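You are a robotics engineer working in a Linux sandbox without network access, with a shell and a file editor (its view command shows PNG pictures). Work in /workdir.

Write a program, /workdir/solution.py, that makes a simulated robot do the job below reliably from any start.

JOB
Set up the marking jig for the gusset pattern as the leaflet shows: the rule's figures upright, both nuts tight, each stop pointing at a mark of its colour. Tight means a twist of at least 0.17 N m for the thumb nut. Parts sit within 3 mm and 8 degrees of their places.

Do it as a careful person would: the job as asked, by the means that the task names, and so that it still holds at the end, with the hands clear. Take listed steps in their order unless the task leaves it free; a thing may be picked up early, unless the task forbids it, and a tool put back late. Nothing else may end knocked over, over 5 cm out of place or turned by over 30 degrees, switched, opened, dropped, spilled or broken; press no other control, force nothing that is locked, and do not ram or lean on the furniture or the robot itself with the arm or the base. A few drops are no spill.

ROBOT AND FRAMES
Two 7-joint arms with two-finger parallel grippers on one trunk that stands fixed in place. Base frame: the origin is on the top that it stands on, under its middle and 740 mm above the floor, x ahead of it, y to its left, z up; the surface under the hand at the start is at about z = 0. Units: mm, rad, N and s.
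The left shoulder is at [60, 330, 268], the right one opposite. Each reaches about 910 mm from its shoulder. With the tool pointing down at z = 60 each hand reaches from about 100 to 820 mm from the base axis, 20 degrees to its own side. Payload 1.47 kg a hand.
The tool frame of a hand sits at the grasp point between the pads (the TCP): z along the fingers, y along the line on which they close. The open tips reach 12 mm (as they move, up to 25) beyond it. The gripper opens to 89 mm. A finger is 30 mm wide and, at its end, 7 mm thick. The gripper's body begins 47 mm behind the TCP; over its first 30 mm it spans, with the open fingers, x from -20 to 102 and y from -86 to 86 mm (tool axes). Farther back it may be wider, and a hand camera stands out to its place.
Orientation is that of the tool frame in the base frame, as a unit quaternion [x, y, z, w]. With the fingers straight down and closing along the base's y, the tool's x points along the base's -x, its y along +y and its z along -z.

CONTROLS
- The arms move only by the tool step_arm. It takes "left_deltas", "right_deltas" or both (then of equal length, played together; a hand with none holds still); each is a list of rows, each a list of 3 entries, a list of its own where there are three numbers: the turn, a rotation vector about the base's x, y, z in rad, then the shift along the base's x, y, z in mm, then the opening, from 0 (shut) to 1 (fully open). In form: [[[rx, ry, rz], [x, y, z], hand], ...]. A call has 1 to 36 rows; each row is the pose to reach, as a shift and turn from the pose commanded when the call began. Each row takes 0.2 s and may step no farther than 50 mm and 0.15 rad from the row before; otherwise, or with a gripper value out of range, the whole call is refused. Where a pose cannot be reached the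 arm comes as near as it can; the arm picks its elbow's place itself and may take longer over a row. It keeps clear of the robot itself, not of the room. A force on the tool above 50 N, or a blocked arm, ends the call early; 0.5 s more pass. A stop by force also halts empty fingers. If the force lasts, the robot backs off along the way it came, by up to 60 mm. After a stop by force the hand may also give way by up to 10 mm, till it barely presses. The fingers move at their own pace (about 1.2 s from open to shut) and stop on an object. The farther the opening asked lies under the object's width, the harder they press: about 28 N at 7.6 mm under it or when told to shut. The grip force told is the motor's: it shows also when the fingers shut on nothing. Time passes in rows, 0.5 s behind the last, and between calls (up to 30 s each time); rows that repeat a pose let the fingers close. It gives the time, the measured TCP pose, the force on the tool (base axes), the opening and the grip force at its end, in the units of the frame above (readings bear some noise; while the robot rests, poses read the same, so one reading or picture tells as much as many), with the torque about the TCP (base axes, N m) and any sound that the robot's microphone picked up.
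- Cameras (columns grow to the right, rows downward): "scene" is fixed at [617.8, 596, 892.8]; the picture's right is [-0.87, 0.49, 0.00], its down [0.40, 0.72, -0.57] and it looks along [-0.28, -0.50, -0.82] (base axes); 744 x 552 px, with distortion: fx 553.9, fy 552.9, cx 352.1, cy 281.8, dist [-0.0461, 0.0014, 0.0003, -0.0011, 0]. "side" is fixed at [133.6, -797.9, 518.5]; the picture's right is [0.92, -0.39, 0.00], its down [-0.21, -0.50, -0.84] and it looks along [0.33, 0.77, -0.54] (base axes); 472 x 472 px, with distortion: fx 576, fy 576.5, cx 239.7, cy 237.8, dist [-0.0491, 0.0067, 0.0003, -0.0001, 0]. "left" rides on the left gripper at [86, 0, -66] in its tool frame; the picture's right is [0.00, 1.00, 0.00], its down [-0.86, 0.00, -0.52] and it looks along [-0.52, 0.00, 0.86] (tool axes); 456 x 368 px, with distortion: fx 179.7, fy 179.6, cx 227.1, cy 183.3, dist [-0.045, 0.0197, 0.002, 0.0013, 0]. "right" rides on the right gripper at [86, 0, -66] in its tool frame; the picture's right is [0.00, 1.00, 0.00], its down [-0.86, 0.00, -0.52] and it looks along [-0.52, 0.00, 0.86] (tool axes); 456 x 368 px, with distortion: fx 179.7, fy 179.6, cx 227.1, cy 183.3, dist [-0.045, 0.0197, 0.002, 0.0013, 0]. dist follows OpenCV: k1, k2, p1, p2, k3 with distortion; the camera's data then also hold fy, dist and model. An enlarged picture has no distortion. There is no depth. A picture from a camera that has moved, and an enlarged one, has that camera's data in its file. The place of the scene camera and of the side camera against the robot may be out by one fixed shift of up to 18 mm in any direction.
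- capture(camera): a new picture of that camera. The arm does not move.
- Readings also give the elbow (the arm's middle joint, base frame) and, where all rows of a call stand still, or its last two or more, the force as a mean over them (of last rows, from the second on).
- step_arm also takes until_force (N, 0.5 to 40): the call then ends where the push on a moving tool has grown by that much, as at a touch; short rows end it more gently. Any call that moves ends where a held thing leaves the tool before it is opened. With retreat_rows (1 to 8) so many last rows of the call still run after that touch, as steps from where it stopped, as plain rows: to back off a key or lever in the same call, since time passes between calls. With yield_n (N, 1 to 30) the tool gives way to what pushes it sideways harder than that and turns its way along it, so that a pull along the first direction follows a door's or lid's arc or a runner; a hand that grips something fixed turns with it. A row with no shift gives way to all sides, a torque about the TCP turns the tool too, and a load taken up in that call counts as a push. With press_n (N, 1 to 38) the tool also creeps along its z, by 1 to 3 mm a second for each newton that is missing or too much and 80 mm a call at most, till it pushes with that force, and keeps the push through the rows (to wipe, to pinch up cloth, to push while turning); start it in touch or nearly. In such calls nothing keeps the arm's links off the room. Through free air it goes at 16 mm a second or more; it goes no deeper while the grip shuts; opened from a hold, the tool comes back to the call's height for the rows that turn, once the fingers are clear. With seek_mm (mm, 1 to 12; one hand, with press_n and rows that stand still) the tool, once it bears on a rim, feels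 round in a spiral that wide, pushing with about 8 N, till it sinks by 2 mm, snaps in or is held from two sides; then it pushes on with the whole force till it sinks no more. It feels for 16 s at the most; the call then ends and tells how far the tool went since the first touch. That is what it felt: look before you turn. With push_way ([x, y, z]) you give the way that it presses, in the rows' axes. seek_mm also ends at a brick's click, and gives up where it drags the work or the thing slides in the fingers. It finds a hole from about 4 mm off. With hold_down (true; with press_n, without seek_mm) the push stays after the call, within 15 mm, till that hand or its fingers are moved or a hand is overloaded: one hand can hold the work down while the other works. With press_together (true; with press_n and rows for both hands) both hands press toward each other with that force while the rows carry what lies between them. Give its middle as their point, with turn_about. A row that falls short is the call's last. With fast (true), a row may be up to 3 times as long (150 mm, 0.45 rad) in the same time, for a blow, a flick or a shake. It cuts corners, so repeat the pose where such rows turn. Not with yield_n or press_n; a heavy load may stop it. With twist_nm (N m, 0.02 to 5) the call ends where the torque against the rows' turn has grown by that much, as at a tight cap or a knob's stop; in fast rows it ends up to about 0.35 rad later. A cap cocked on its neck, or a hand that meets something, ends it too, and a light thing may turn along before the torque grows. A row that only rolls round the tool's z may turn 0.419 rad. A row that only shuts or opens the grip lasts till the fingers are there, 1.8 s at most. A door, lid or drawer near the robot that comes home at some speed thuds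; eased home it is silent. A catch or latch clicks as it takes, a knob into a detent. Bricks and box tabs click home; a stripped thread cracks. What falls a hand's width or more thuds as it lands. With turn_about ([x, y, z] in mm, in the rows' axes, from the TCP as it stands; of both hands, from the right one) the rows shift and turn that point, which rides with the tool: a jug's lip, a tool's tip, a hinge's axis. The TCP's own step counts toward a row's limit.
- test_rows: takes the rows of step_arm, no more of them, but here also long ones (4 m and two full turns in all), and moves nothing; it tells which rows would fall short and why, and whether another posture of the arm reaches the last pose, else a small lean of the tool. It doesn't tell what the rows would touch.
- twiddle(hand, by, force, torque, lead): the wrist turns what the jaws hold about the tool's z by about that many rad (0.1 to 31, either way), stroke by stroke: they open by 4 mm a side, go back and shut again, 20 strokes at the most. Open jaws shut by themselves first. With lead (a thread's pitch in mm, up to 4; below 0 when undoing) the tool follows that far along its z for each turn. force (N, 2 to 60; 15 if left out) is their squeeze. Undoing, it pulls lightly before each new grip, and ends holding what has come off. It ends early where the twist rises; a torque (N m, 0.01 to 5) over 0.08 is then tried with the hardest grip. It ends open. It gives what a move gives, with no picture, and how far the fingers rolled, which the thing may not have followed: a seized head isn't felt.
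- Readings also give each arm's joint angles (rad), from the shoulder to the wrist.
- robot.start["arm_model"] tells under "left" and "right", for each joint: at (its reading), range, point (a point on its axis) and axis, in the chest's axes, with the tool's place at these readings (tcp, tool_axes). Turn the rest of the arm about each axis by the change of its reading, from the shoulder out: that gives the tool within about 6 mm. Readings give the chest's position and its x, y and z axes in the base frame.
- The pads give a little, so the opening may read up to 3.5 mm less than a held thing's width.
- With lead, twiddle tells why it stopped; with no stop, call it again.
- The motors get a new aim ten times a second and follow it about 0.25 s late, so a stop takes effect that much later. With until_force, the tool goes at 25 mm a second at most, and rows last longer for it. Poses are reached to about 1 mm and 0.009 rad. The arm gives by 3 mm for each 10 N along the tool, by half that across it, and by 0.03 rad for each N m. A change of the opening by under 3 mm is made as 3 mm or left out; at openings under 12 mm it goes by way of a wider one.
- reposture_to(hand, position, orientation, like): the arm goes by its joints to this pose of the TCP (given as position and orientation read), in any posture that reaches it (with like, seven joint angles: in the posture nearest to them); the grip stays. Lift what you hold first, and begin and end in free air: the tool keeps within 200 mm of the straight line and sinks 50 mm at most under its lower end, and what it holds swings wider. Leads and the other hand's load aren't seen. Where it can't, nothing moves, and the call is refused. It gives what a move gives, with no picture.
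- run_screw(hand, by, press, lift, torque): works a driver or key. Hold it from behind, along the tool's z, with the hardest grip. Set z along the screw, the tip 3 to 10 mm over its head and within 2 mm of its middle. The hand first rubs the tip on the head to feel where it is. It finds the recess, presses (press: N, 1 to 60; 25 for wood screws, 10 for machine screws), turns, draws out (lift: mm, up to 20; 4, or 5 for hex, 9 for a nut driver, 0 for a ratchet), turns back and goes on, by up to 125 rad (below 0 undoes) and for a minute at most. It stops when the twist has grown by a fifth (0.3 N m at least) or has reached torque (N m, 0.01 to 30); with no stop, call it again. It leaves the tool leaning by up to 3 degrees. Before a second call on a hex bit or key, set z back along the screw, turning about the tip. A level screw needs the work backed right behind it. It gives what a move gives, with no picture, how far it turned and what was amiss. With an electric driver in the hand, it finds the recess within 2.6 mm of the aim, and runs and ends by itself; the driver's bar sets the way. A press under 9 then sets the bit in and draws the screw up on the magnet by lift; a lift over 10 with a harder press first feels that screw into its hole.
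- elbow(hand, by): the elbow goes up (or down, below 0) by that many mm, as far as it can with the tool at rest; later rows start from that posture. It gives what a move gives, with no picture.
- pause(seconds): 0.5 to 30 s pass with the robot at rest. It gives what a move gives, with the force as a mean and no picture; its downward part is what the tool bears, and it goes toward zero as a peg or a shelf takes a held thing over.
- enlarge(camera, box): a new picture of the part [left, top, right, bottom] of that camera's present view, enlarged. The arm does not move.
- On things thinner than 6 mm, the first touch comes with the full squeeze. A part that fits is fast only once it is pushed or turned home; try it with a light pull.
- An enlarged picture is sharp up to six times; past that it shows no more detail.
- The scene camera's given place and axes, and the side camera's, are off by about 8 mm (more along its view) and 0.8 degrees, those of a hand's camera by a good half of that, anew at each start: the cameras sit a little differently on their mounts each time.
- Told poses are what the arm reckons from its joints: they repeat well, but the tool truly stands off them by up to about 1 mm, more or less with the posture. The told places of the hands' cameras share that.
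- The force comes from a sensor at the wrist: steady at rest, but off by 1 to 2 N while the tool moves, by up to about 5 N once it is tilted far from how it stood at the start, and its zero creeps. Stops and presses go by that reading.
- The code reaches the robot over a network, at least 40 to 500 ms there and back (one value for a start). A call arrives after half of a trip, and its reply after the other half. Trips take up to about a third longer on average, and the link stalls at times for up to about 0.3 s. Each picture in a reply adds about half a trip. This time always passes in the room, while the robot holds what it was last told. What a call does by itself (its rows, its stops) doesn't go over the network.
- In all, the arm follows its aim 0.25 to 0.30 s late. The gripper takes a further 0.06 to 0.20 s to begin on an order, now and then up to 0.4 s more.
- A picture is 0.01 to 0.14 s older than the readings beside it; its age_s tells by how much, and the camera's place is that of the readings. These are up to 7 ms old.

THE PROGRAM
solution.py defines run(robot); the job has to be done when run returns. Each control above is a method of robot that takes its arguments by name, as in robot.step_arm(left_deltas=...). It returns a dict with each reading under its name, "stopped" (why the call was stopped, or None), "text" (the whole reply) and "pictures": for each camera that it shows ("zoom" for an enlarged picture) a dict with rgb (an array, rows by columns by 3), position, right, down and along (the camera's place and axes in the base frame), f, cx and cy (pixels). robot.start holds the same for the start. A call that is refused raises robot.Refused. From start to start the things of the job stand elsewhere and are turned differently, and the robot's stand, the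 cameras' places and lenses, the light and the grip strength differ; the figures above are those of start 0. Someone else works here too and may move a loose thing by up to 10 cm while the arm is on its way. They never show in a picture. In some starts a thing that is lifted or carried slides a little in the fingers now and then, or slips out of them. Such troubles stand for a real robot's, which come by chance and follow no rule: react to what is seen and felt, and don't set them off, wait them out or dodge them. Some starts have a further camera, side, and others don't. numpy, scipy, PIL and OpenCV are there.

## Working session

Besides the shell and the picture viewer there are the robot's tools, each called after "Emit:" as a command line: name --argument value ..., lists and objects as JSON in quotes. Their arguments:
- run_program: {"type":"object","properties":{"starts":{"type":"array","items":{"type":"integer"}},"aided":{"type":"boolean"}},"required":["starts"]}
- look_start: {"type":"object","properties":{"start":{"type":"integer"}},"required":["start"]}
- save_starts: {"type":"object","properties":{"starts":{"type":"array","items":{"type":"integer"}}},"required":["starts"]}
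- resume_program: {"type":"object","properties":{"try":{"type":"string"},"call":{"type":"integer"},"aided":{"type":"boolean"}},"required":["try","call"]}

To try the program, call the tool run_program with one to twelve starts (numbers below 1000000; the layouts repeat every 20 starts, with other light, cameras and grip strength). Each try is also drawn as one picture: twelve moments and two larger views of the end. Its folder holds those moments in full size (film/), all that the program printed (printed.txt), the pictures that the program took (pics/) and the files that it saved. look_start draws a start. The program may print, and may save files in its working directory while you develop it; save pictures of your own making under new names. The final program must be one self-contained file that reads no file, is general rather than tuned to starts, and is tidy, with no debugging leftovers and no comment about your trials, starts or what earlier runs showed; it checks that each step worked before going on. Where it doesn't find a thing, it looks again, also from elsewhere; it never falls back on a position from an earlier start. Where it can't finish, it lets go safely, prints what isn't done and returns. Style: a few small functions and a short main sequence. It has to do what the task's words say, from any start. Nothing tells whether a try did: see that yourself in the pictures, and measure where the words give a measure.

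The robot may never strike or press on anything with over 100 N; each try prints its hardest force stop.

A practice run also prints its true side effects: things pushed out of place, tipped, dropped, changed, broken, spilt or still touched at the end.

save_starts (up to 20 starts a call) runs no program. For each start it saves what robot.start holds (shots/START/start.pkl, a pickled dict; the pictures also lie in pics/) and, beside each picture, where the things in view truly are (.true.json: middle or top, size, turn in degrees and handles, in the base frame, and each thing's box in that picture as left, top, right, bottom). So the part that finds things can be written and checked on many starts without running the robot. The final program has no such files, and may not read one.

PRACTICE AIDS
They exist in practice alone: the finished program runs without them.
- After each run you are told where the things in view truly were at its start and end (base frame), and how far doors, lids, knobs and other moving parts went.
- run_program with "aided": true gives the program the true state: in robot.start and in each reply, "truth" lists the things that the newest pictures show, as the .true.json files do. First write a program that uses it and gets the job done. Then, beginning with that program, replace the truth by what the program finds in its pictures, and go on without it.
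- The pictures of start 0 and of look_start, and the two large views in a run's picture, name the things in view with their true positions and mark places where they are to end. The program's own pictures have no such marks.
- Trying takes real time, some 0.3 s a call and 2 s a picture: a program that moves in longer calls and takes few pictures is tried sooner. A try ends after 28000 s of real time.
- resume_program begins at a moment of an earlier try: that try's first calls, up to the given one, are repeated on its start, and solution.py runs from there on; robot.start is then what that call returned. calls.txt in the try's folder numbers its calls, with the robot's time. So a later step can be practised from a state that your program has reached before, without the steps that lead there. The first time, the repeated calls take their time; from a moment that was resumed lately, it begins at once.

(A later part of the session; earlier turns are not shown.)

```bash
cd /workdir; ls runs | tail -5; ls runs/032* | head -20
```

```text
032_start92
032_start96
032_start97
032_start98
032_start99
runs/032_start102:
calls.txt
dev.txt
film
film.png
log.pkl
pics
printed.txt
solution.py

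runs/032_start103:
calls.txt
dev.txt
film
film.png
log.pkl
pics
printed.txt
solution.py
```

```bash
cd /workdir; cat /tmp/g.sh; for r in 029 032; do for d in $(ls -d runs/$r*/*/ 2>/dev/null); do echo $d $(grep -c "PLAY failed" $d/dev.txt 2>/dev/null) $(grep -c TROUBLE $d/dev.txt); done; done 2>/dev/null | head -40
```

```text
#!/bin/bash
# g.sh RUN START FROM TO  -> condensed dev.txt between call numbers
awk -v a=$3 -v b=$4 '{n=substr($0,2,4)+0; if(n>=a&&n<=b)print}' /workdir/runs/$1_start$2/dev.txt | sed -E 's/stop step_arm (left|right) stopped in row ([0-9]+) \((left|right) hand\): the force on the tool changed by as much as was asked; the commanded pose now ?l?i? ?/touch r\2 /; s/ +/ /g; s/\[ /[/g; s/ttilt/tt/; s/\| no truth near//' | cut -c1-${5:-190}
runs/029_start80/film/
runs/029_start80/pics/
runs/029_start81/film/
runs/029_start81/pics/
runs/029_start82/film/
runs/029_start82/pics/
runs/029_start83/film/
runs/029_start83/pics/
runs/029_start84/film/
runs/029_start84/pics/
runs/029_start87/film/
runs/029_start87/pics/
runs/029_start89/film/
runs/029_start89/pics/
runs/029_start90/film/
runs/029_start90/pics/
runs/029_start91/film/
runs/029_start91/pics/
runs/029_start93/film/
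runs/029_start93/pics/
runs/029_start94/film/
runs/029_start94/pics/
runs/029_start95/film/
runs/029_start95/pics/
runs/032_start102/film/
runs/032_start102/pics/
runs/032_start103/film/
runs/032_start103/pics/
runs/032_start113/film/
runs/032_start113/pics/
runs/032_start84/film/
runs/032_start84/pics/
runs/032_start85/film/
runs/032_start85/pics/
runs/032_start86/film/
runs/032_start86/pics/
runs/032_start88/film/
runs/032_start88/pics/
runs/032_start92/film/
runs/032_start92/pics/
```

```bash
cd /workdir; for d in runs/029_* runs/032_* runs/027_*; do echo $d $(grep -c "PLAY failed" $d/dev.txt) $(grep -c TROUBLE $d/dev.txt) "|" $(grep "PLAY failed" $d/dev.txt | sed -E 's/.*PLAY failed (left|right) \[ *([0-9.]+) +([0-9.]+) *\].*/\1:\2\/\3/' | tr '\n' ' '); done; sed -n 445,458p runs/032_start85/calls.txt | cut -c1-400
```

```text
runs/029_start80 0 0 |
runs/029_start81 0 0 |
runs/029_start82 1 3 | left:4.2/8.
runs/029_start83 0 0 |
runs/029_start84 0 10 |
runs/029_start87 0 0 |
runs/029_start89 0 1 |
runs/029_start90 1 3 | right:46./0.
runs/029_start91 0 0 |
runs/029_start93 0 6 |
runs/029_start94 0 1 |
runs/029_start95 0 0 |
runs/032_start102 0 1 |
runs/032_start103 0 0 |
runs/032_start113 0 2 |
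runs/032_start84 1 1 | left:78.6/41.5
runs/032_start85 5 9 | right:4.5/0.3 right:4.5/0.3 right:4.7/0.2 right:4.6/0.1 right:3.8/0.4
runs/032_start86 0 0 |
runs/032_start88 1 2 | left:127.4/20.9
runs/032_start92 0 0 |
runs/032_start96 0 0 |
runs/032_start97 0 0 |
runs/032_start98 1 0 | left:4.1/0.3
runs/032_start99 0 0 |
runs/027_start60 0 0 |
runs/027_start62 0 5 |
runs/027_start63 0 5 |
runs/027_start65 1 0 | right:77.5/0.
runs/027_start66 2 0 | left:1./54.7 left:0.9/55.
runs/027_start67 0 1 |
runs/027_start68 0 1 |
runs/027_start71 0 4 |
runs/027_start72 2 2 | left:258.6/70.6 right:41.5/20.5
runs/027_start75 1 1 | left:52.8/9.2
runs/027_start77 1 1 | left:50.3/30.7
runs/027_start78 0 0 |
445 1205.0 s step_arm
446 1205.6 s enlarge
447 1208.5 s test_rows
448 1209.0 s test_rows
449 1209.6 s test_rows
450 1213.5 s step_arm
451 1214.0 s enlarge
452 1218.6 s step_arm
453 1220.2 s pause
454 1221.6 s step_arm
455 1224.0 s step_arm
456 1225.9 s step_arm
457 1226.5 s test_rows
458 1232.7 s step_arm
```

```bash
cd /workdir; cat src/f_bench.py
```

```text
# ---------------------------------------------------------------- the bench, and moving about it

class Bench:
    """The two arms and what is known of the things before them."""

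    def __init__(self, robot):
        self.arms = [Arm(robot, "left"), Arm(robot, "right")]
        self.wall = Thing(WALL, flat(600, 0))
        self.room = [Thing(TABLE, np.eye(4)), Thing(TRUNK, np.eye(4)), self.wall]
        self.jig = self.leaflet = self.top = None
        self.trays, self.parts = [], []
        self.hints, self.setbacks = {}, []

    def things(self, but=None):
        return [t for t in (*self.room, self.jig, self.leaflet, *self.trays, *self.parts) if t not in (None, but)]

    def near(self, point, reach, but=None):
        """The things that may hide some of what lies within the reach of a point."""
        return [t for t in self.things(but)[len(self.room):] if norm(t.centre - point) < t.shape.radius + reach + 60]

    def beside(self, part):
        return self.near(part.centre, part.shape.radius, part)

    def room_at(self, points, but=None):
        """How far each point is from the nearest thing on the bench."""
        return np.min([thing.distance(points) for thing in self.things(but)[1:]], 0)

    def loose(self, kind):
        return [part for part in self.parts if part.kind is kind and part.place is None]

    def missing(self):
        return [kind for kind in KINDS for _ in range(kind.count - sum(part.kind is kind for part in self.parts))]

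    def forget(self, part):
        self.parts = [other for other in self.parts if other is not part]
        self.hints[part.kind] = part.pose

    def set_leaflet(self, T):
        self.leaflet, self.wall.pose = Thing(LEAFLET, T), flat(T[0, 3], 0)

    def move_jig(self, T):
        self.jig.pose = T
        for part in self.parts:
            if part.place is not None:
                part.pose = T @ part.place

    def nearest_arm(self, point):
        return min(self.arms, key=lambda arm: arm.distance_to(point))

    def handiest_arm(self, point):
        return min(self.arms, key=lambda arm: abs(arm.distance_to(point) - 430))


def routes(bench, arm, A, B, twist, part=None, hold=None):
    """Ways from A up, across and down to B that keep the hand and its part clear, the lowest first."""
    space = Space(bench.things(part))
    hand = hand_shape(round(max(arm.asked, 0 if part else arm.opening) / 4) * 4 + 2)

    def room(T):
        least = space.clearance(hand, T, space.clearance(WRIST, arm.wrist(T), 14))
        return space.clearance(part.shape, T @ hold, least) if part else least

    def needed(T):
        return min(13, *(had - 1 + norm((T - end)[:2, 3]) / 10 + gap(T, end)[1] / 8 for end, had in ends))

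    def stretch(T):
        return arm.distance_to(apply(T, (0, 0, -250)))
    ends, tightest = [(T, room(T)) for T in (A, B)], min(222, stretch(A) - 10, stretch(B) - 10)
    outward = unit(((A + B)[:3, 3] / 2 - arm.chain.shoulder) * (1, 1, 0) + 60 * X)
    detours = [None, (arm.chain.shoulder + 360 * outward)[:2], *((350, y * arm.outward) for y in (230, 60, 450))]
    for height, detour in itertools.product((0, 110, 150, 200, 260, 330), detours):
        up, over = (lifted(T, max(0, height - T[2, 3])) for T in (A, B))
        middle = between(up, over, twist, 0.5)
        if detour is not None:
            middle = frame((*detour, middle[2, 3]), unit(np.cross(-Z, middle[:3, 0])), -Z)
        across = rows_between(up, middle, 48, twist / 2) + rows_between(middle, over, 48, twist / 2)
        rows = rows_between(A, up, 30) + [up] + across + [over] + rows_between(over, B, 25)
        if min(map(stretch, rows)) > tightest and all(room(T) > needed(T) for T in rows):
            yield rows


def way_to(bench, arm, goal, then=()):
    """Rows that bring the hand to the goal so that it can go on through the further poses; None if there are none."""
    twist = arm.chain.twist_to(arm.reading("joint angles"), goal)
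    for roll, count in ((twist, 4), (other_way_round(twist), 2 * (abs(twist) > 1))):
        for rows in itertools.islice(routes(bench, arm, arm.pose, goal, roll, arm.part, arm.hold), count):
            if arm.can_play([*rows, *then]):
                return rows
    return None


def go(bench, arm, goal):
    rows = way_to(bench, arm, goal)
    if not rows:
        arm.raise_elbow()
        rows = way_to(bench, arm, goal)
    if not rows or not arm.play(rows):
        raise Trouble(f"the {arm.side} hand {'was stopped on its' if rows else 'has no free'} way")


def go_to_any(bench, arm, goals):
    """Bring the open hand to the first goal that it can get to, if need be by way of its home posture."""
    arm.asked = OPEN
    for _ in range(2):
        for goal in goals:
            with contextlib.suppress(Trouble):
                return go(bench, arm, goal)
        arm.go_home()
    raise Trouble(f"the {arm.side} hand has no free way")


def park(bench, arm):
    """Take the hand to its side of the bench and lean the upper arm away from the middle."""
    if not arm.parked:
        go_to_any(bench, arm, [pointing_down(290, 600 * arm.outward, 280, np.radians(230) * arm.outward)])
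        arm.reposture(arm.pose, [0.3, -0.85, -0.85, 2.25, -0.65, 1.5, 0.6])
        arm.parked = True


def make_way(bench, arm):
    for other in bench.arms:
        if other is not arm:
            park(bench, other)
    if arm.parked:
        arm.raise_elbow()


def travel(bench, arm, goal):
    make_way(bench, arm)
    go(bench, arm, goal)


def look_from(bench, arm, point, distance, turn):
    """Bring the camera to about this distance from the point: beyond it, or so many degrees around it."""
    away = point - arm.chain.shoulder
    T = pointing_down(0, 0, 0, np.arctan2(away[1], away[0]) + np.pi + np.radians(turn))
    T[:3, 3] = point - T[:3, :3] @ (MOUNT[:3, 3] + distance * unit(np.array([-0.45, 0, 1])))
    T[2, 3] = max(T[2, 3], 160)
    space, hand = Space(bench.things()), hand_shape(OPEN)
    goals = [shifted(T, pull * (arm.home - T[:3, 3])) for pull in (0, 0.15, 0.3, 0.5, 0.75, 1)]
    goals = [T for T in goals if strain(arm, T, space) < 1.5 and space.clearance(hand, T, 25) > 24]
    make_way(bench, arm)
    go_to_any(bench, arm, [*goals, pointing_down(*arm.home, np.pi)])


def strain(arm, tool, space):
    """How awkward a pose is for the arm: 0 if easy, infinite if out of reach."""
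    q = arm.chain.solve(tool)
    if q is None or space.clearance(WRIST, arm.wrist(tool), 8) < 8:
        return np.inf
    over = (1 - q[3], q[3] - 2.7, q[3] - 2.95, abs(q[4]) - 1, 0.35 - q[5], abs(q[6]) - 1.6, abs(q[6]) - 2.5)
    blind = TRUNK.hides(apply(tool, MOUNT[:3, 3]), apply(tool, rectangle(0, 0, 25, 20, 20))).any()
    return np.maximum(0, over) @ (2.5, 3, 15, 0.4, 2, 0.4, 4) + 3 * blind


# ---------------------------------------------------------------- taking stock

TRAY_COLOURS = ("wood", "cream", "gold", "brown", "red")
OVERLOOKS = ((330, 330, 0), (420, 250, 180), (380, 400, 90), (380, 150, -90))


def overview(bench, attempt):
    """For each arm, pictures of its side of the bench from high up; each attempt looks from elsewhere."""
    views = {}
    for arm in sorted(bench.arms, key=lambda arm: arm.parked):
        make_way(bench, arm)
        overlooks = np.roll(OVERLOOKS, -attempt, 0) * (1, arm.outward, arm.outward)
        go_to_any(bench, arm, [pointing_down(x, y, 380, np.radians(yaw)) for x, y, yaw in overlooks])
        views[arm] = arm.tiles()
        if arm.grey is None:
            arm.grey = grey_of(views[arm])
        for view in views[arm]:
            view.grey = arm.grey
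    return views


def set_camera(bench, arm, far_views, attempt):
    """Find how the camera sits on the hand, and with it the jig's exact pose. True if the pictures then agree."""
    close_views = []
    for x, distance, turn in ((-110, 230, -135), (110, 300, -45), (-110, 300, 45), (110, 230, 135)):
        point = apply(bench.jig.pose, (x, 0, 20))
        look_from(bench, arm, point, distance + 30 * attempt, turn)
        close_views.append(arm.zoom(point, 125))
    views, found = close_views + far_views, []
    for turn in (0, np.pi):
        T, mount = calibrate(bench.jig.pose @ flat(0, 0, 0, turn), views)
        found.append((min(edge_match(JIG, T, [view]) for view in close_views), T, mount))
    merit, bench.jig.pose, arm.mount = max(found, key=first)
    for view in views:
        view.mount = arm.mount
    return merit > 0.55


def follow_jig(bench, views):
    """Correct the jig's pose from views that should show it about where it was."""
    T = fit(JIG, bench.jig.pose, views, (5, 5, 0.7, 0.1, 0.1, 1.5), bench.parts, (8, 4))
    if edge_match(JIG, T, views, bench.parts) < 0.48:
        raise JigMoved("the jig is not where it was")
    bench.move_jig(T)


def find_board(shape, share, views, *known):
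    """The pose of the jig or a tray: where the plan shows its colours, or a known pose if that fits better."""
    rough = find_rectangle(share, *shape.corners.max(0)[:2] - 4)
    poses = [fit(shape, T, views, (6, 6, 0.3, 0.1, 0.1, 2), slides=(10, 6))
             for T in (*known, rough, rough @ flat(0, 0, 0, np.pi))]
    return max(poses, key=lambda T: edge_match(shape, T, views))


def survey(bench, attempt):
    """Find the jig, the leaflet and the trays, and set both cameras; returns views of the whole bench."""
    tiles = overview(bench, attempt)
    views = sum(tiles.values(), [])
    plan = plan_of(views)
    bench.top = find_table(plan) & (TRUNK.distance(PLAN) > 8)
    bench.set_leaflet(find_leaflet(views))
    bench.jig = Thing(JIG, find_rectangle((plan == "pale") * bench.top, 190, 72))
    if not all(set_camera(bench, arm, tiles[arm], attempt) for arm in reversed(tiles)):
        raise Trouble("the jig was not found")
    bench.set_leaflet(find_leaflet(views))
    wooden = np.isin(plan_of(views), TRAY_COLOURS) * bench.top
    leftward = PLAN[..., 1] > bench.jig.pose[1, 3]
    bench.trays = [Thing(shape, find_board(shape, wooden * side, tiles[arm]))
                   for shape, side, arm in zip((LEFT_TRAY, RIGHT_TRAY), (leftward, ~leftward), bench.arms)]
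    return views


def resurvey(bench, attempt):
    """Find the jig and the trays near where they were; returns views of the whole bench."""
    views = sum(overview(bench, attempt).values(), [])
    plan = plan_of(views, [bench.leaflet])
    for board, colours in zip((bench.jig, *bench.trays), (("pale", "cream"), TRAY_COLOURS, TRAY_COLOURS)):
        nearby = norm(PLAN - board.centre, axis=2) < board.shape.radius + 100
        board.pose = find_board(board.shape, np.isin(plan, colours) * nearby * bench.top, views, board.pose)
    bench.move_jig(bench.jig.pose)
    return views


def take_stock(bench, attempt):
    """See anew where everything is; the rule, the pattern and the pencil are first looked for on their racks."""
    views = resurvey(bench, attempt) if bench.trays else survey(bench, attempt)
    bench.parts = [part for part in bench.parts if part.place is not None]
    racks = {RULE: (0, -19, 21), PATTERN: (0, 59, 21), PENCIL: (-110, -79, 7)}
    for kind in set(bench.missing()) & set(racks):
        bench.hints.setdefault(kind, bench.trays[0].pose @ pose(racks[kind]))
    search(bench, views)


def likely_places(bench, views, spare):
    """Where the plan shows the colours of missing parts that no known thing explains: kinds, point and rough pose."""
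    wanted = [kind for kind in bench.missing() if kind not in bench.hints]
    known = [part for part in bench.parts if part.place is None or not part.kind.bite]  # parts may lie on fitted strips
    plan = plan_of(views, [bench.leaflet, *known] + [Thing(kind.shape, T) for kind, T in bench.hints.items()])
    places = []
    for colour in dict.fromkeys(kind.colours[0] for kind in wanted):
        kinds = [kind for kind in wanted if kind.colours[0] == colour]
        if kinds[0] in (RULE, PATTERN):
            T = find_strip(kinds[0], views, bench.things(), bench.top)
            places.append((kinds, T[:3, 3], T))
        else:
            radius = min(kind.shape.radius for kind in kinds)
            points = find_blobs((plan == colour) & bench.top, radius, len(kinds) + spare)
            places += [(list(dict.fromkeys(kinds)), point, None) for point in points]
    return places


def identify(bench, kinds, point, hint, views):
    """Add the missing part that these views show near the point, if they show one."""
    best, found = SURE, None
    for kind in kinds:
        if kind in bench.missing() and best < 0.85:
            merit, T = locate(kind, point, views, bench.near(point, kind.shape.radius), hint)
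            part = Thing(kind.shape, T, kind)
            if merit > best and not any(map(part.sinks_into, bench.parts)):
                best, found = merit, part
    if found:
        bench.parts.append(found)


def inspect(bench, places, attempt):
    """Look at the places from three sides, group by group, and add the parts that lie there."""
    while places:
        arm = min((bench.nearest_arm(point) for _, point, _ in places), key=lambda arm: arm.parked)
        points = np.array([point for _, point, _ in places])
        own = np.array([bench.nearest_arm(point) is arm for point in points])
        chosen = own & (norm(points - np.median(points[own], 0), axis=1) < 260)
        chosen[own.argmax()] |= not chosen.any()
        group, places = list(itertools.compress(places, chosen)), list(itertools.compress(places, ~chosen))
        middle = (points[chosen].min(0) + points[chosen].max(0)) / 2
        radii = [1.2 * max(kind.shape.radius for kind in kinds) + 18 for kinds, _, _ in group]
        shots = []
        for turn in np.array((-120, 0, 120)) + (0, 20, -20)[attempt % 3]:
            look_from(bench, arm, middle, 250 if len(group) == 1 and radii[0] < 100 else 320, turn)
            shots.append([arm.zoom(point, radius) for point, radius in zip([middle, *points[chosen]], [220, *radii])])
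        wide_views, *close_views = map(list, zip(*shots))
        for board in (bench.jig, *bench.trays):
            if norm(board.centre - middle) < 120:
                board.pose = fit(board.shape, board.pose, wide_views, (2, 2, 0.3, 0.1, 0.1, 0.7), bench.parts, (4,))
        bench.move_jig(bench.jig.pose)
        for place, views in zip(group, close_views):
            identify(bench, *place, views)


def search(bench, views=None):
    """Look for the parts that aren't accounted for: where they are expected, and then all over the bench."""
    for attempt in range(5):
        places = [([kind], apply(T, kind.shape.centre), T) for kind, T in bench.hints.items()]
        if views:
            places += likely_places(bench, views, attempt)
        bench.hints = {}
        inspect(bench, places, attempt)
        if not bench.missing():
            return
        views = sum(overview(bench, attempt).values(), []) if attempt < 4 else None
```

```bash
cd /workdir; cat src/a_geom.py src/b_shapes.py
```

```text
"""Set up the gusset marking jig as its leaflet shows."""
import contextlib
import copy
import functools
import itertools
import operator
from dataclasses import dataclass

import cv2
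import numpy as np
from scipy.spatial import ConvexHull
from scipy.spatial.transform import Rotation

# ---------------------------------------------------------------- poses (4 x 4, mm)

X, Y, Z = np.eye(3)
inv = np.linalg.inv
norm = np.linalg.norm
first = operator.itemgetter(0)


def pose(shift=(0, 0, 0), turn=(0, 0, 0)):
    T = np.eye(4)
    T[:3, :3] = cv2.Rodrigues(np.array(turn, float))[0]
    T[:3, 3] = shift
    return T


def flat(x, y, z=0.0, yaw=0.0):
    return pose((x, y, z), (0, 0, yaw))


def frame(origin, y_axis, z_axis):
    T = pose(origin)
    T[:3, :3] = np.c_[np.cross(y_axis, z_axis), y_axis, z_axis]
    return T


def apply(T, points):
    return np.asarray(points, float) @ T[:3, :3].T + T[:3, 3]


def shifted(T, shift):
    return pose(shift) @ T


def yaw_of(T):
    return np.arctan2(T[1, 0], T[0, 0])


def turn_between(A, B):
    """Rotation vector, in base axes, that turns A into B."""
    return Rotation.from_matrix(B[:3, :3] @ A[:3, :3].T).as_rotvec()


def gap(A, B):
    """Distance (mm) and angle (degrees) between two poses."""
    return norm(A[:3, 3] - B[:3, 3]), np.degrees(norm(turn_between(A, B)))


def unit(v):
    return v / (norm(v, axis=-1, keepdims=True) + 1e-12)


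def lifted(T, height):
    return shifted(T, (0, 0, height))


def backed(tool, distance):
    return tool @ pose((0, 0, -distance))


def lean_of(tool):
    """How many degrees the tool is off pointing straight down."""
    return np.degrees(np.arccos(np.clip(-tool[2, 2], -1, 1)))


def distinct(directions):
    """The directions without those that repeat or oppose an earlier one."""
    return directions[~np.triu(abs(directions @ directions.T) > 0.999, 1).any(0)]


# ---------------------------------------------------------------- shapes made of convex solids

class Solid:
    """A convex body: its corners, its face planes and its edges with their two faces."""

    def __init__(self, corners):
        self.corners = np.array(corners, float)
        hull = ConvexHull(self.corners)
        self.planes = np.unique(hull.equations.round(4), axis=0)
        self.edges = []
        for i, neighbours in enumerate(hull.neighbors):
            for k, j in enumerate(neighbours):
                normals = hull.equations[[i, j], :3]
                if j > i and normals[0] @ normals[1] < 0.9999:
                    self.edges.append((*self.corners[np.delete(hull.simplices[i], k)], *normals))
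        self.faces = distinct(self.planes[:, :3])
        self.runs = distinct(unit(np.array([b - a for a, b, *_ in self.edges])))
        self.centre = (self.corners.min(0) + self.corners.max(0)) / 2
        self.radius = norm(self.corners - self.centre, axis=1).max()

    def distance(self, points):
        """Negative inside; outside it is never more than the true distance."""
        return (points @ self.planes[:, :3].T + self.planes[:, 3]).max(-1)

    def hides(self, eye, points):
        at_eye = self.planes[:, :3] @ eye + self.planes[:, 3] + 0.2
        at_end = points @ self.planes[:, :3].T + self.planes[:, 3] + 0.2
        cross = at_eye / (at_eye - at_end + 1e-12)
        enter = np.where(at_eye > 0, np.where(at_end < 0, cross, 2), 0).max(1)
        leave = np.where((at_eye <= 0) & (at_end > 0), cross, 1).min(1)
        return enter < leave


def box(xs, ys, zs):
    return Solid(list(itertools.product(xs, ys, zs)))


def circle(x, y, z, radius, n=24):
    a = np.arange(n) * 2 * np.pi / n
    return np.c_[x + radius * np.cos(a), y + radius * np.sin(a), np.full(n, z)]


def rectangle(x, y, z, half_x, half_y):
    return np.array([[x + i * half_x, y + j * half_y, z] for i, j in ((-1, -1), (1, -1), (1, 1), (-1, 1))])


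def turned(profile, x=0, y=0, n=24):
    """A round solid from (radius, height) pairs."""
    return Solid(np.vstack([circle(x, y, z, r, n) for r, z in profile]))


def along(a, b, spacing):
    n = max(1, round(norm(b - a) / spacing))
    return a + np.outer((np.arange(n) + 0.5) / n, b - a)


class Shape:
    """Solids, and closed outlines drawn on them, sampled along their edges."""

    def __init__(self, solids, outlines=(), spacing=1.5, downward=()):
        self.solids = solids
        self.corners = np.vstack([s.corners for s in solids])
        self.centre = (self.corners.min(0) + self.corners.max(0)) / 2
        self.radius = norm(self.corners - self.centre, axis=1).max()
        edges = [e for s in solids for e in s.edges]
        for loops, normal in ((outlines, Z), (downward, -Z)):
            edges += [(a, b, normal, normal) for loop in loops for a, b in zip(loop, np.roll(loop, -1, 0))]
        samples = np.array([[p, unit(b - a), n0, n1] for a, b, n0, n1 in edges
                            for p in along(a, b, max(spacing, norm(b - a) / 40))])
        self.points, self.tangents, self.normals = samples[:, 0], samples[:, 1], samples[:, 2:]
        bend = (samples[:, 2] * samples[:, 3]).sum(1)
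        self.sharp = (bend < 0.85) | (bend > 0.9999)

    def distance(self, points):
        return np.min([s.distance(points) for s in self.solids], 0)

    def hides(self, eye, points):
        hidden = np.zeros(len(points), bool)
        rays = unit(points - eye)
        for s in self.solids:
            near = np.flatnonzero(norm(np.cross(rays, s.centre - eye), axis=1) < s.radius)
            if len(near):
                hidden[near] |= s.hides(eye, points[near])
        return hidden

    def visible(self, eye):
        """Indices of the edge samples that show from the eye, and which of them are silhouette."""
        facing = np.einsum('nkj,nj->nk', self.normals, unit(eye - self.points)) > 0.02
        rim = facing[:, 0] != facing[:, 1]
        seen = np.flatnonzero(rim | (facing.all(1) & self.sharp))
        seen = seen[~self.hides(eye, self.points[seen])]
        return seen, rim[seen]


def separation(a, A, b, B):
    """The width of the widest slab between two solids at these poses; negative if they overlap."""
    T = inv(A) @ B
    across = np.cross(a.runs[:, None], b.runs @ T[:3, :3].T).reshape(-1, 3)
    axes = np.vstack([a.faces, b.faces @ T[:3, :3].T, unit(across[norm(across, axis=1) > 0.05])])
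    one, other = a.corners @ axes.T, apply(T, b.corners) @ axes.T
    return np.maximum(one.min(0) - other.max(0), other.min(0) - one.max(0)).max()


class Space:
    """The room that some things take up."""

    def __init__(self, things):
        self.bodies = [(solid, thing.pose) for thing in things for solid in thing.shape.solids]
        corners = [apply(T, solid.corners) for solid, T in self.bodies]
        self.low, self.high = np.array([c.min(0) for c in corners]), np.array([c.max(0) for c in corners])

    def clearance(self, shape, T, enough, hopeless=-np.inf):
        """How far the shape keeps off the things; exact only between hopeless and enough."""
        least = enough
        for solid in shape.solids:
            corners = apply(T, solid.corners)
            gaps = np.maximum(self.low - corners.max(0), corners.min(0) - self.high).max(1)
            for k in np.flatnonzero(gaps < least):
                least = min(least, max(gaps[k], separation(solid, T, *self.bodies[k])))
                if least < hopeless:
                    return least
        return least


# ---------------------------------------------------------------- the things of the job

SLOTS = 25.4 * np.arange(-5, 6)


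def block(x, y, half_x, half_y, bottom, top):
    return box((x - half_x, x + half_x), (y - half_y, y + half_y), (bottom, top))


def peg(y=0):
    return Solid(np.vstack([rectangle(0, y, 1, 4, 6), rectangle(0, y, -9.8, 4, 6), rectangle(0, y, -12, 2.5, 4.5)]))


def tray():
    return ([block(0, 0, 159.5, 109.5, 0, 7)] + [block(0, y, 159.5, 2, 0, 11) for y in (-107.5, 107.5)]
            + [block(x, 0, 2, 109.5, 0, 11) for x in (-157.5, 157.5)])


def line(a, b):
    return np.array([a, b], float)


def flips(middle, *quarters):
    """Turns about a point, each given in quarter turns about x, y and z."""
    return [pose(middle) @ pose(turn=np.multiply(q, np.pi / 2)) @ inv(pose(middle)) for q in quarters]


def fingertip(opening):
    """How far the fingertips reach beyond the TCP."""
    return np.sqrt(55 ** 2 - (opening / 2 - 8.94) ** 2) - 29.64


@functools.cache
def hand_shape(opening, shut_to=None, wrist=True):
    """The hand in its tool frame, fingers first; they include the way that they go in shutting to a width."""
    half, inner = opening / 2, (shut_to or opening) / 2
    tip = max(fingertip(opening), fingertip(2 * inner))
    solids = []
    for s in (-1, 1):
        knuckle = ((half + 3, tip - 40), (half + 18, tip - 42), (min(half + 50, 88), tip - 66), (50, -75), (10, -47))
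        solids += [box((-15.3, 15.3), (s * inner, s * (half + 7)), (tip - 40, tip)),
                   box((-8.5, 8.5), (s * (half + 1), s * (half + 13.5)), (tip - 45, tip - 8)),
                   Solid([(x, s * y, z) for x in (-14, 14) for y, z in knuckle])]
    solids.append(Solid(np.vstack([rectangle(0, 0, -47, 25, 52), rectangle(0, 0, -150, 38, 52)])))
    if wrist:
        camera = ((92, -61), (107, -84), (86, -104), (30, -128), (66, -78))
        solids += [Solid([(x, y, z) for y in (-16, 16) for x, z in camera]), block(-43, 0, 14, 18, -120, -80),
                   turned(((50, -140), (50, -270)), n=12)]
    return Shape(solids, spacing=4)


WRIST = Shape([turned(((30, -180), (70, -215), (82, -250), (60, -295)), 42, 0, 12)], spacing=20)
JIG = Shape([block(0, 0, 190, 72, 0, 20), turned(((9, 20), (9, 32)), 172, -45)]
            + [turned(((3, 20), (3, 34), (2, 35)), x, 23, 12) for x in (-168, 168)]
            + [turned(((2.5, 20), (2.5, 26), (1.35, 28)), x, y, 12) for x, y in ((-142, -23), (142, -35))],
            [rectangle(x, 52, 20, 4.3, 6.3) for x in SLOTS]
            + [rectangle(-165, y, 20, 4.4, 6.4) for y in (-25, -55)] + [circle(172, -45, 32, 5.5)], spacing=3)
LEFT_TRAY = Shape(tray() + [block(-110, -79, 14, 14, 7, 31), block(-20, -79, 29.7, 12.8, 7, 21)]
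                  + [block(x, y, 4.8, 20, 7, 21) for x in (-100, 100) for y in (-19, 59)]
                  + [turned(((r, 7), (r, top)), x, -79, 8) for x in (70, 130) for r, top in ((7, 13), (2.6, 23))],
                  [rectangle(x, -79, 21, 6.4, 4.4) for x in (-35, -5)], spacing=3)
RIGHT_TRAY = Shape(tray() + [block(37.5, 25, 14.7, 62.5, 7, 21), block(113.7, 0, 14.7, 87.5, 7, 21)],
                   [rectangle(x, y, 21, 6.4, 4.4) for x in (37.5, 113.7) for y in (-75, -25, 25, 75)][1:], spacing=3)
LEAFLET = Shape([Solid([(x, y, z) for y in (-210, 210) for x, z in ((0, 0), (0, 5), (154, 270), (300, 0))])], spacing=5)
TABLE = Shape([box((-200, 1000), (-900, 900), (-100, 0))])
WALL = Shape([box((205, 300), (-1500, 1500), (0, 1500))])  # from the leaflet's foot
TRUNK = Shape([turned(((55, 0), (55, 85)), n=12), block(-10, 0, 90, 26, 75, 113),
               turned(((25, 100), (25, 700)), -15, 0, 8)]
              + [turned(((r, 0), (r, top)), 60, y, 12) for y in (-330, 330) for r, top in ((67, 15), (52, 330))],
              spacing=20)


@dataclass(eq=False)
class Kind:
    """A kind of loose part. Its frame has z up and its origin on the face that it sits on in the jig."""
    name: str
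    count: int
    shape: Shape
    colours: tuple         # its own, then those of its trim
    waists: list = ()      # boxes that can be gripped: middle, half sizes, the axis to shut along, and a cost
    likeness: int = 1      # how many turns about z leave it the same
    rests: list = ()       # for putting it aside: directions that may point up, each with how far it may then drop
    entry: float = 0.0     # how far above its seat it meets the jig's studs, pins or slots
    slack: tuple = (0, 0)  # how far short a finger's touch may stop the hand in taking and in fitting it
    release: float = -1.5  # down to what height over its seat it is lowered, unless something touches first
    lean: float = 62.0     # how many degrees the hand may lean in fitting it
    bite: float = 0.0      # how far under a flat strip the fingertips reach to hold it by its edges
    squeeze: float = 8.0   # how far under its width the fingers are told to shut
    leeway: float = 2.3    # how far off its place it may be seen to sit
    marks: tuple = ()      # points where the trim's colours tell its ends apart
    twins: list = ()       # turns that leave its body where it is and move only what stands out from it

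    def turns(self):
        return [flat(0, 0, 0, 2 * np.pi * k / self.likeness) for k in range(self.likeness)]


RULE = Kind(
    "rule", 1,
    Shape([block(0, 0, 180, 15, 0, 3)],
          [circle(x, 0, 3, 3.6) for x in (-168, 168)] + [line((x, -14, 3), (x, 14, 3)) for x in (-160, -152.4)]
          + [line((x, y, 3), (x, y + 5, 3)) for x in SLOTS for y in (-10, 9.5)]),
    colours=("pale", "red"), marks=[(-156.2, y, 3) for y in (-8, 0, 8)],
    entry=15, slack=(2, 8), release=8, lean=45, bite=6.5, squeeze=2.5, leeway=5)
PATTERN = Kind(
    "pattern", 1,
    Shape([block(0, 0, 152.4, 29, 0, 2)],
          [circle(-142, 0, 2, 3.1), circle(142, -12, 2, 3.1), line((0, -27, 2), (0, 18, 2))]
          + [circle(x, -4, 2, 23.2, 48) for x in (-85, 108)]),
    colours=("cream", "red", "gold", "blue"), marks=[(x, 25.5, 2) for x in SLOTS],
    entry=8, slack=(2, 8), lean=45, bite=3.7, squeeze=2.5, leeway=4)
NUT = Kind(
    "nut", 2,
    Shape([turned(((11.3, 3.8), (12, 4.5), (12, 13.2), (11.3, 13.9))), turned(((7.3, 0), (7.3, 5)))],
          [circle(0, 0, 13.9, 3.5)], downward=[circle(0, 0, 0, 3.5)]),
    colours=("gold", "cream", "pale"), likeness=24, twins=flips((0, 0, 8.85), 2 * X),
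    waists=[((0, 0, 8.9), (3, 12, 4.4), 1, 0), ((0, 0, 6.95), (5, 5, 6.95), 2, 1)],
    rests=[(up, 5.5) for up in (Z, X, -X)], entry=6, lean=1, leeway=4.8)
FENCE = Kind(
    "fence", 1, Shape([block(0, 0, 10.75, 27.75, 0.2, 17.9), peg(-15), peg(15)]),
    colours=("dark", "pale"), likeness=2, twins=flips((0, 0, 9.05), Y, 2 * Y, -Y),
    waists=[((0, 0, 9), (10.75, 16, 8.8), 0, 0), ((0, 0, 9), (10.75, 27.75, 8.8), 1, 0.3),
            ((7.6, 0, 9), (3.1, 16, 8.85), 2, 1)],
    rests=[(Z, 0), (X, 4), (-X, 4), (-Z, 0)], entry=12)
STOP = Shape([block(0, 0, 7.8, 9.75, 0.3, 19.8), peg(),
              Solid([(x, y, z) for z in (4.8, 9) for x, y in ((-5.9, -9.6), (5.9, -9.6), (0, -18.8))])])
STOPS = [Kind(
    f"{name} stop", count, STOP,
    colours=(colour,), twins=flips((0, 0, 10.05), X, 2 * X, -X, 2 * Y, 2 * Z, 2 * unit(Y + Z), 2 * unit(Y - Z)),
    waists=[((0, 0, 10), (7.8, 9.75, 9.75), 0, 0), ((0, 0, 14.7), (7.8, 9.75, 5.1), 1, 0),
            ((0, 0, 3.9), (3, 4.5, 15.9), 2, 1), ((0, -4.5, 6.9), (0.5, 14.25, 0.5), 1, 2)],
    rests=[(Z, 0), (X, 4), (-X, 4), (-Y, 4), (-Z, 0)], entry=12)
    for name, colour, count in (("red", "red", 3), ("yellow", "gold", 2), ("blue", "blue", 2))]
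SQUARE = Kind(
    "try square", 1,
    Shape([box((-33.5, 37.9), (12.1, 25.3), (0.5, 18.7)), box((-38, 38), (10.6, 27), (0, 1)),
           box((-38, -21.6), (-27.3, 12), (0, 1))], [circle(x, 18.6, 18.7, 2.7, 12) for x in (-20, 24)]),
    colours=("brown", "table", "dark", "gold"), twins=flips((2.2, 18.7, 0), 2 * Z),
    waists=[((0, 18.7, 11), (14, 6.6, 7.7), 1, 0), ((2.2, 18.7, 11), (35.7, 6.6, 7.7), 0, 1.5)], rests=[(Z, 0)])
WEIGHT = Kind(
    "weight", 2,
    Shape([turned(((20.6, 0), (20.6, 14.3), (7, 15.3))), turned(((6.8, 14), (6.8, 26))),
           turned(((9.6, 25), (9.6, 35.3), (8.6, 36.3)))]),
    colours=("gold", "cream", "pale"), likeness=24,
    waists=[((0, 0, 30), (3, 9.6, 5.5), 1, 0), ((0, 0, 8), (4, 20.6, 6.3), 1, 0.3)], rests=[(Z, 0)])
PENCIL = Kind(
    "pencil", 1, Shape([turned(((3.9, 0), (3.9, 90), (0.3, 108)), n=12)]),
    colours=("green", "wood", "dark"), marks=[(0, 0, z) for z in (94, 96, 98)], likeness=24,
    waists=[((0, 0, 70), (3, 3.7, 14), 1, 0)], rests=[(X, 3), (-X, 3)], entry=26, lean=85, leeway=16)
KINDS = [RULE, PATTERN, PENCIL, FENCE, SQUARE, WEIGHT, *STOPS, NUT]


@dataclass(eq=False)
class Thing:
    """Something on the bench. A part has a kind, and a place in the jig's frame once it is fitted."""
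    shape: Shape
    pose: np.ndarray
    kind: Kind = None
    place: np.ndarray = None
    moves: int = 0

    @property
    def centre(self):
        return apply(self.pose, self.shape.centre)

    def distance(self, points):
        return self.shape.distance(apply(inv(self.pose), points))

    def sinks_into(self, other):
        return Space([other]).clearance(self.shape, self.pose, 0) < -4.5
```

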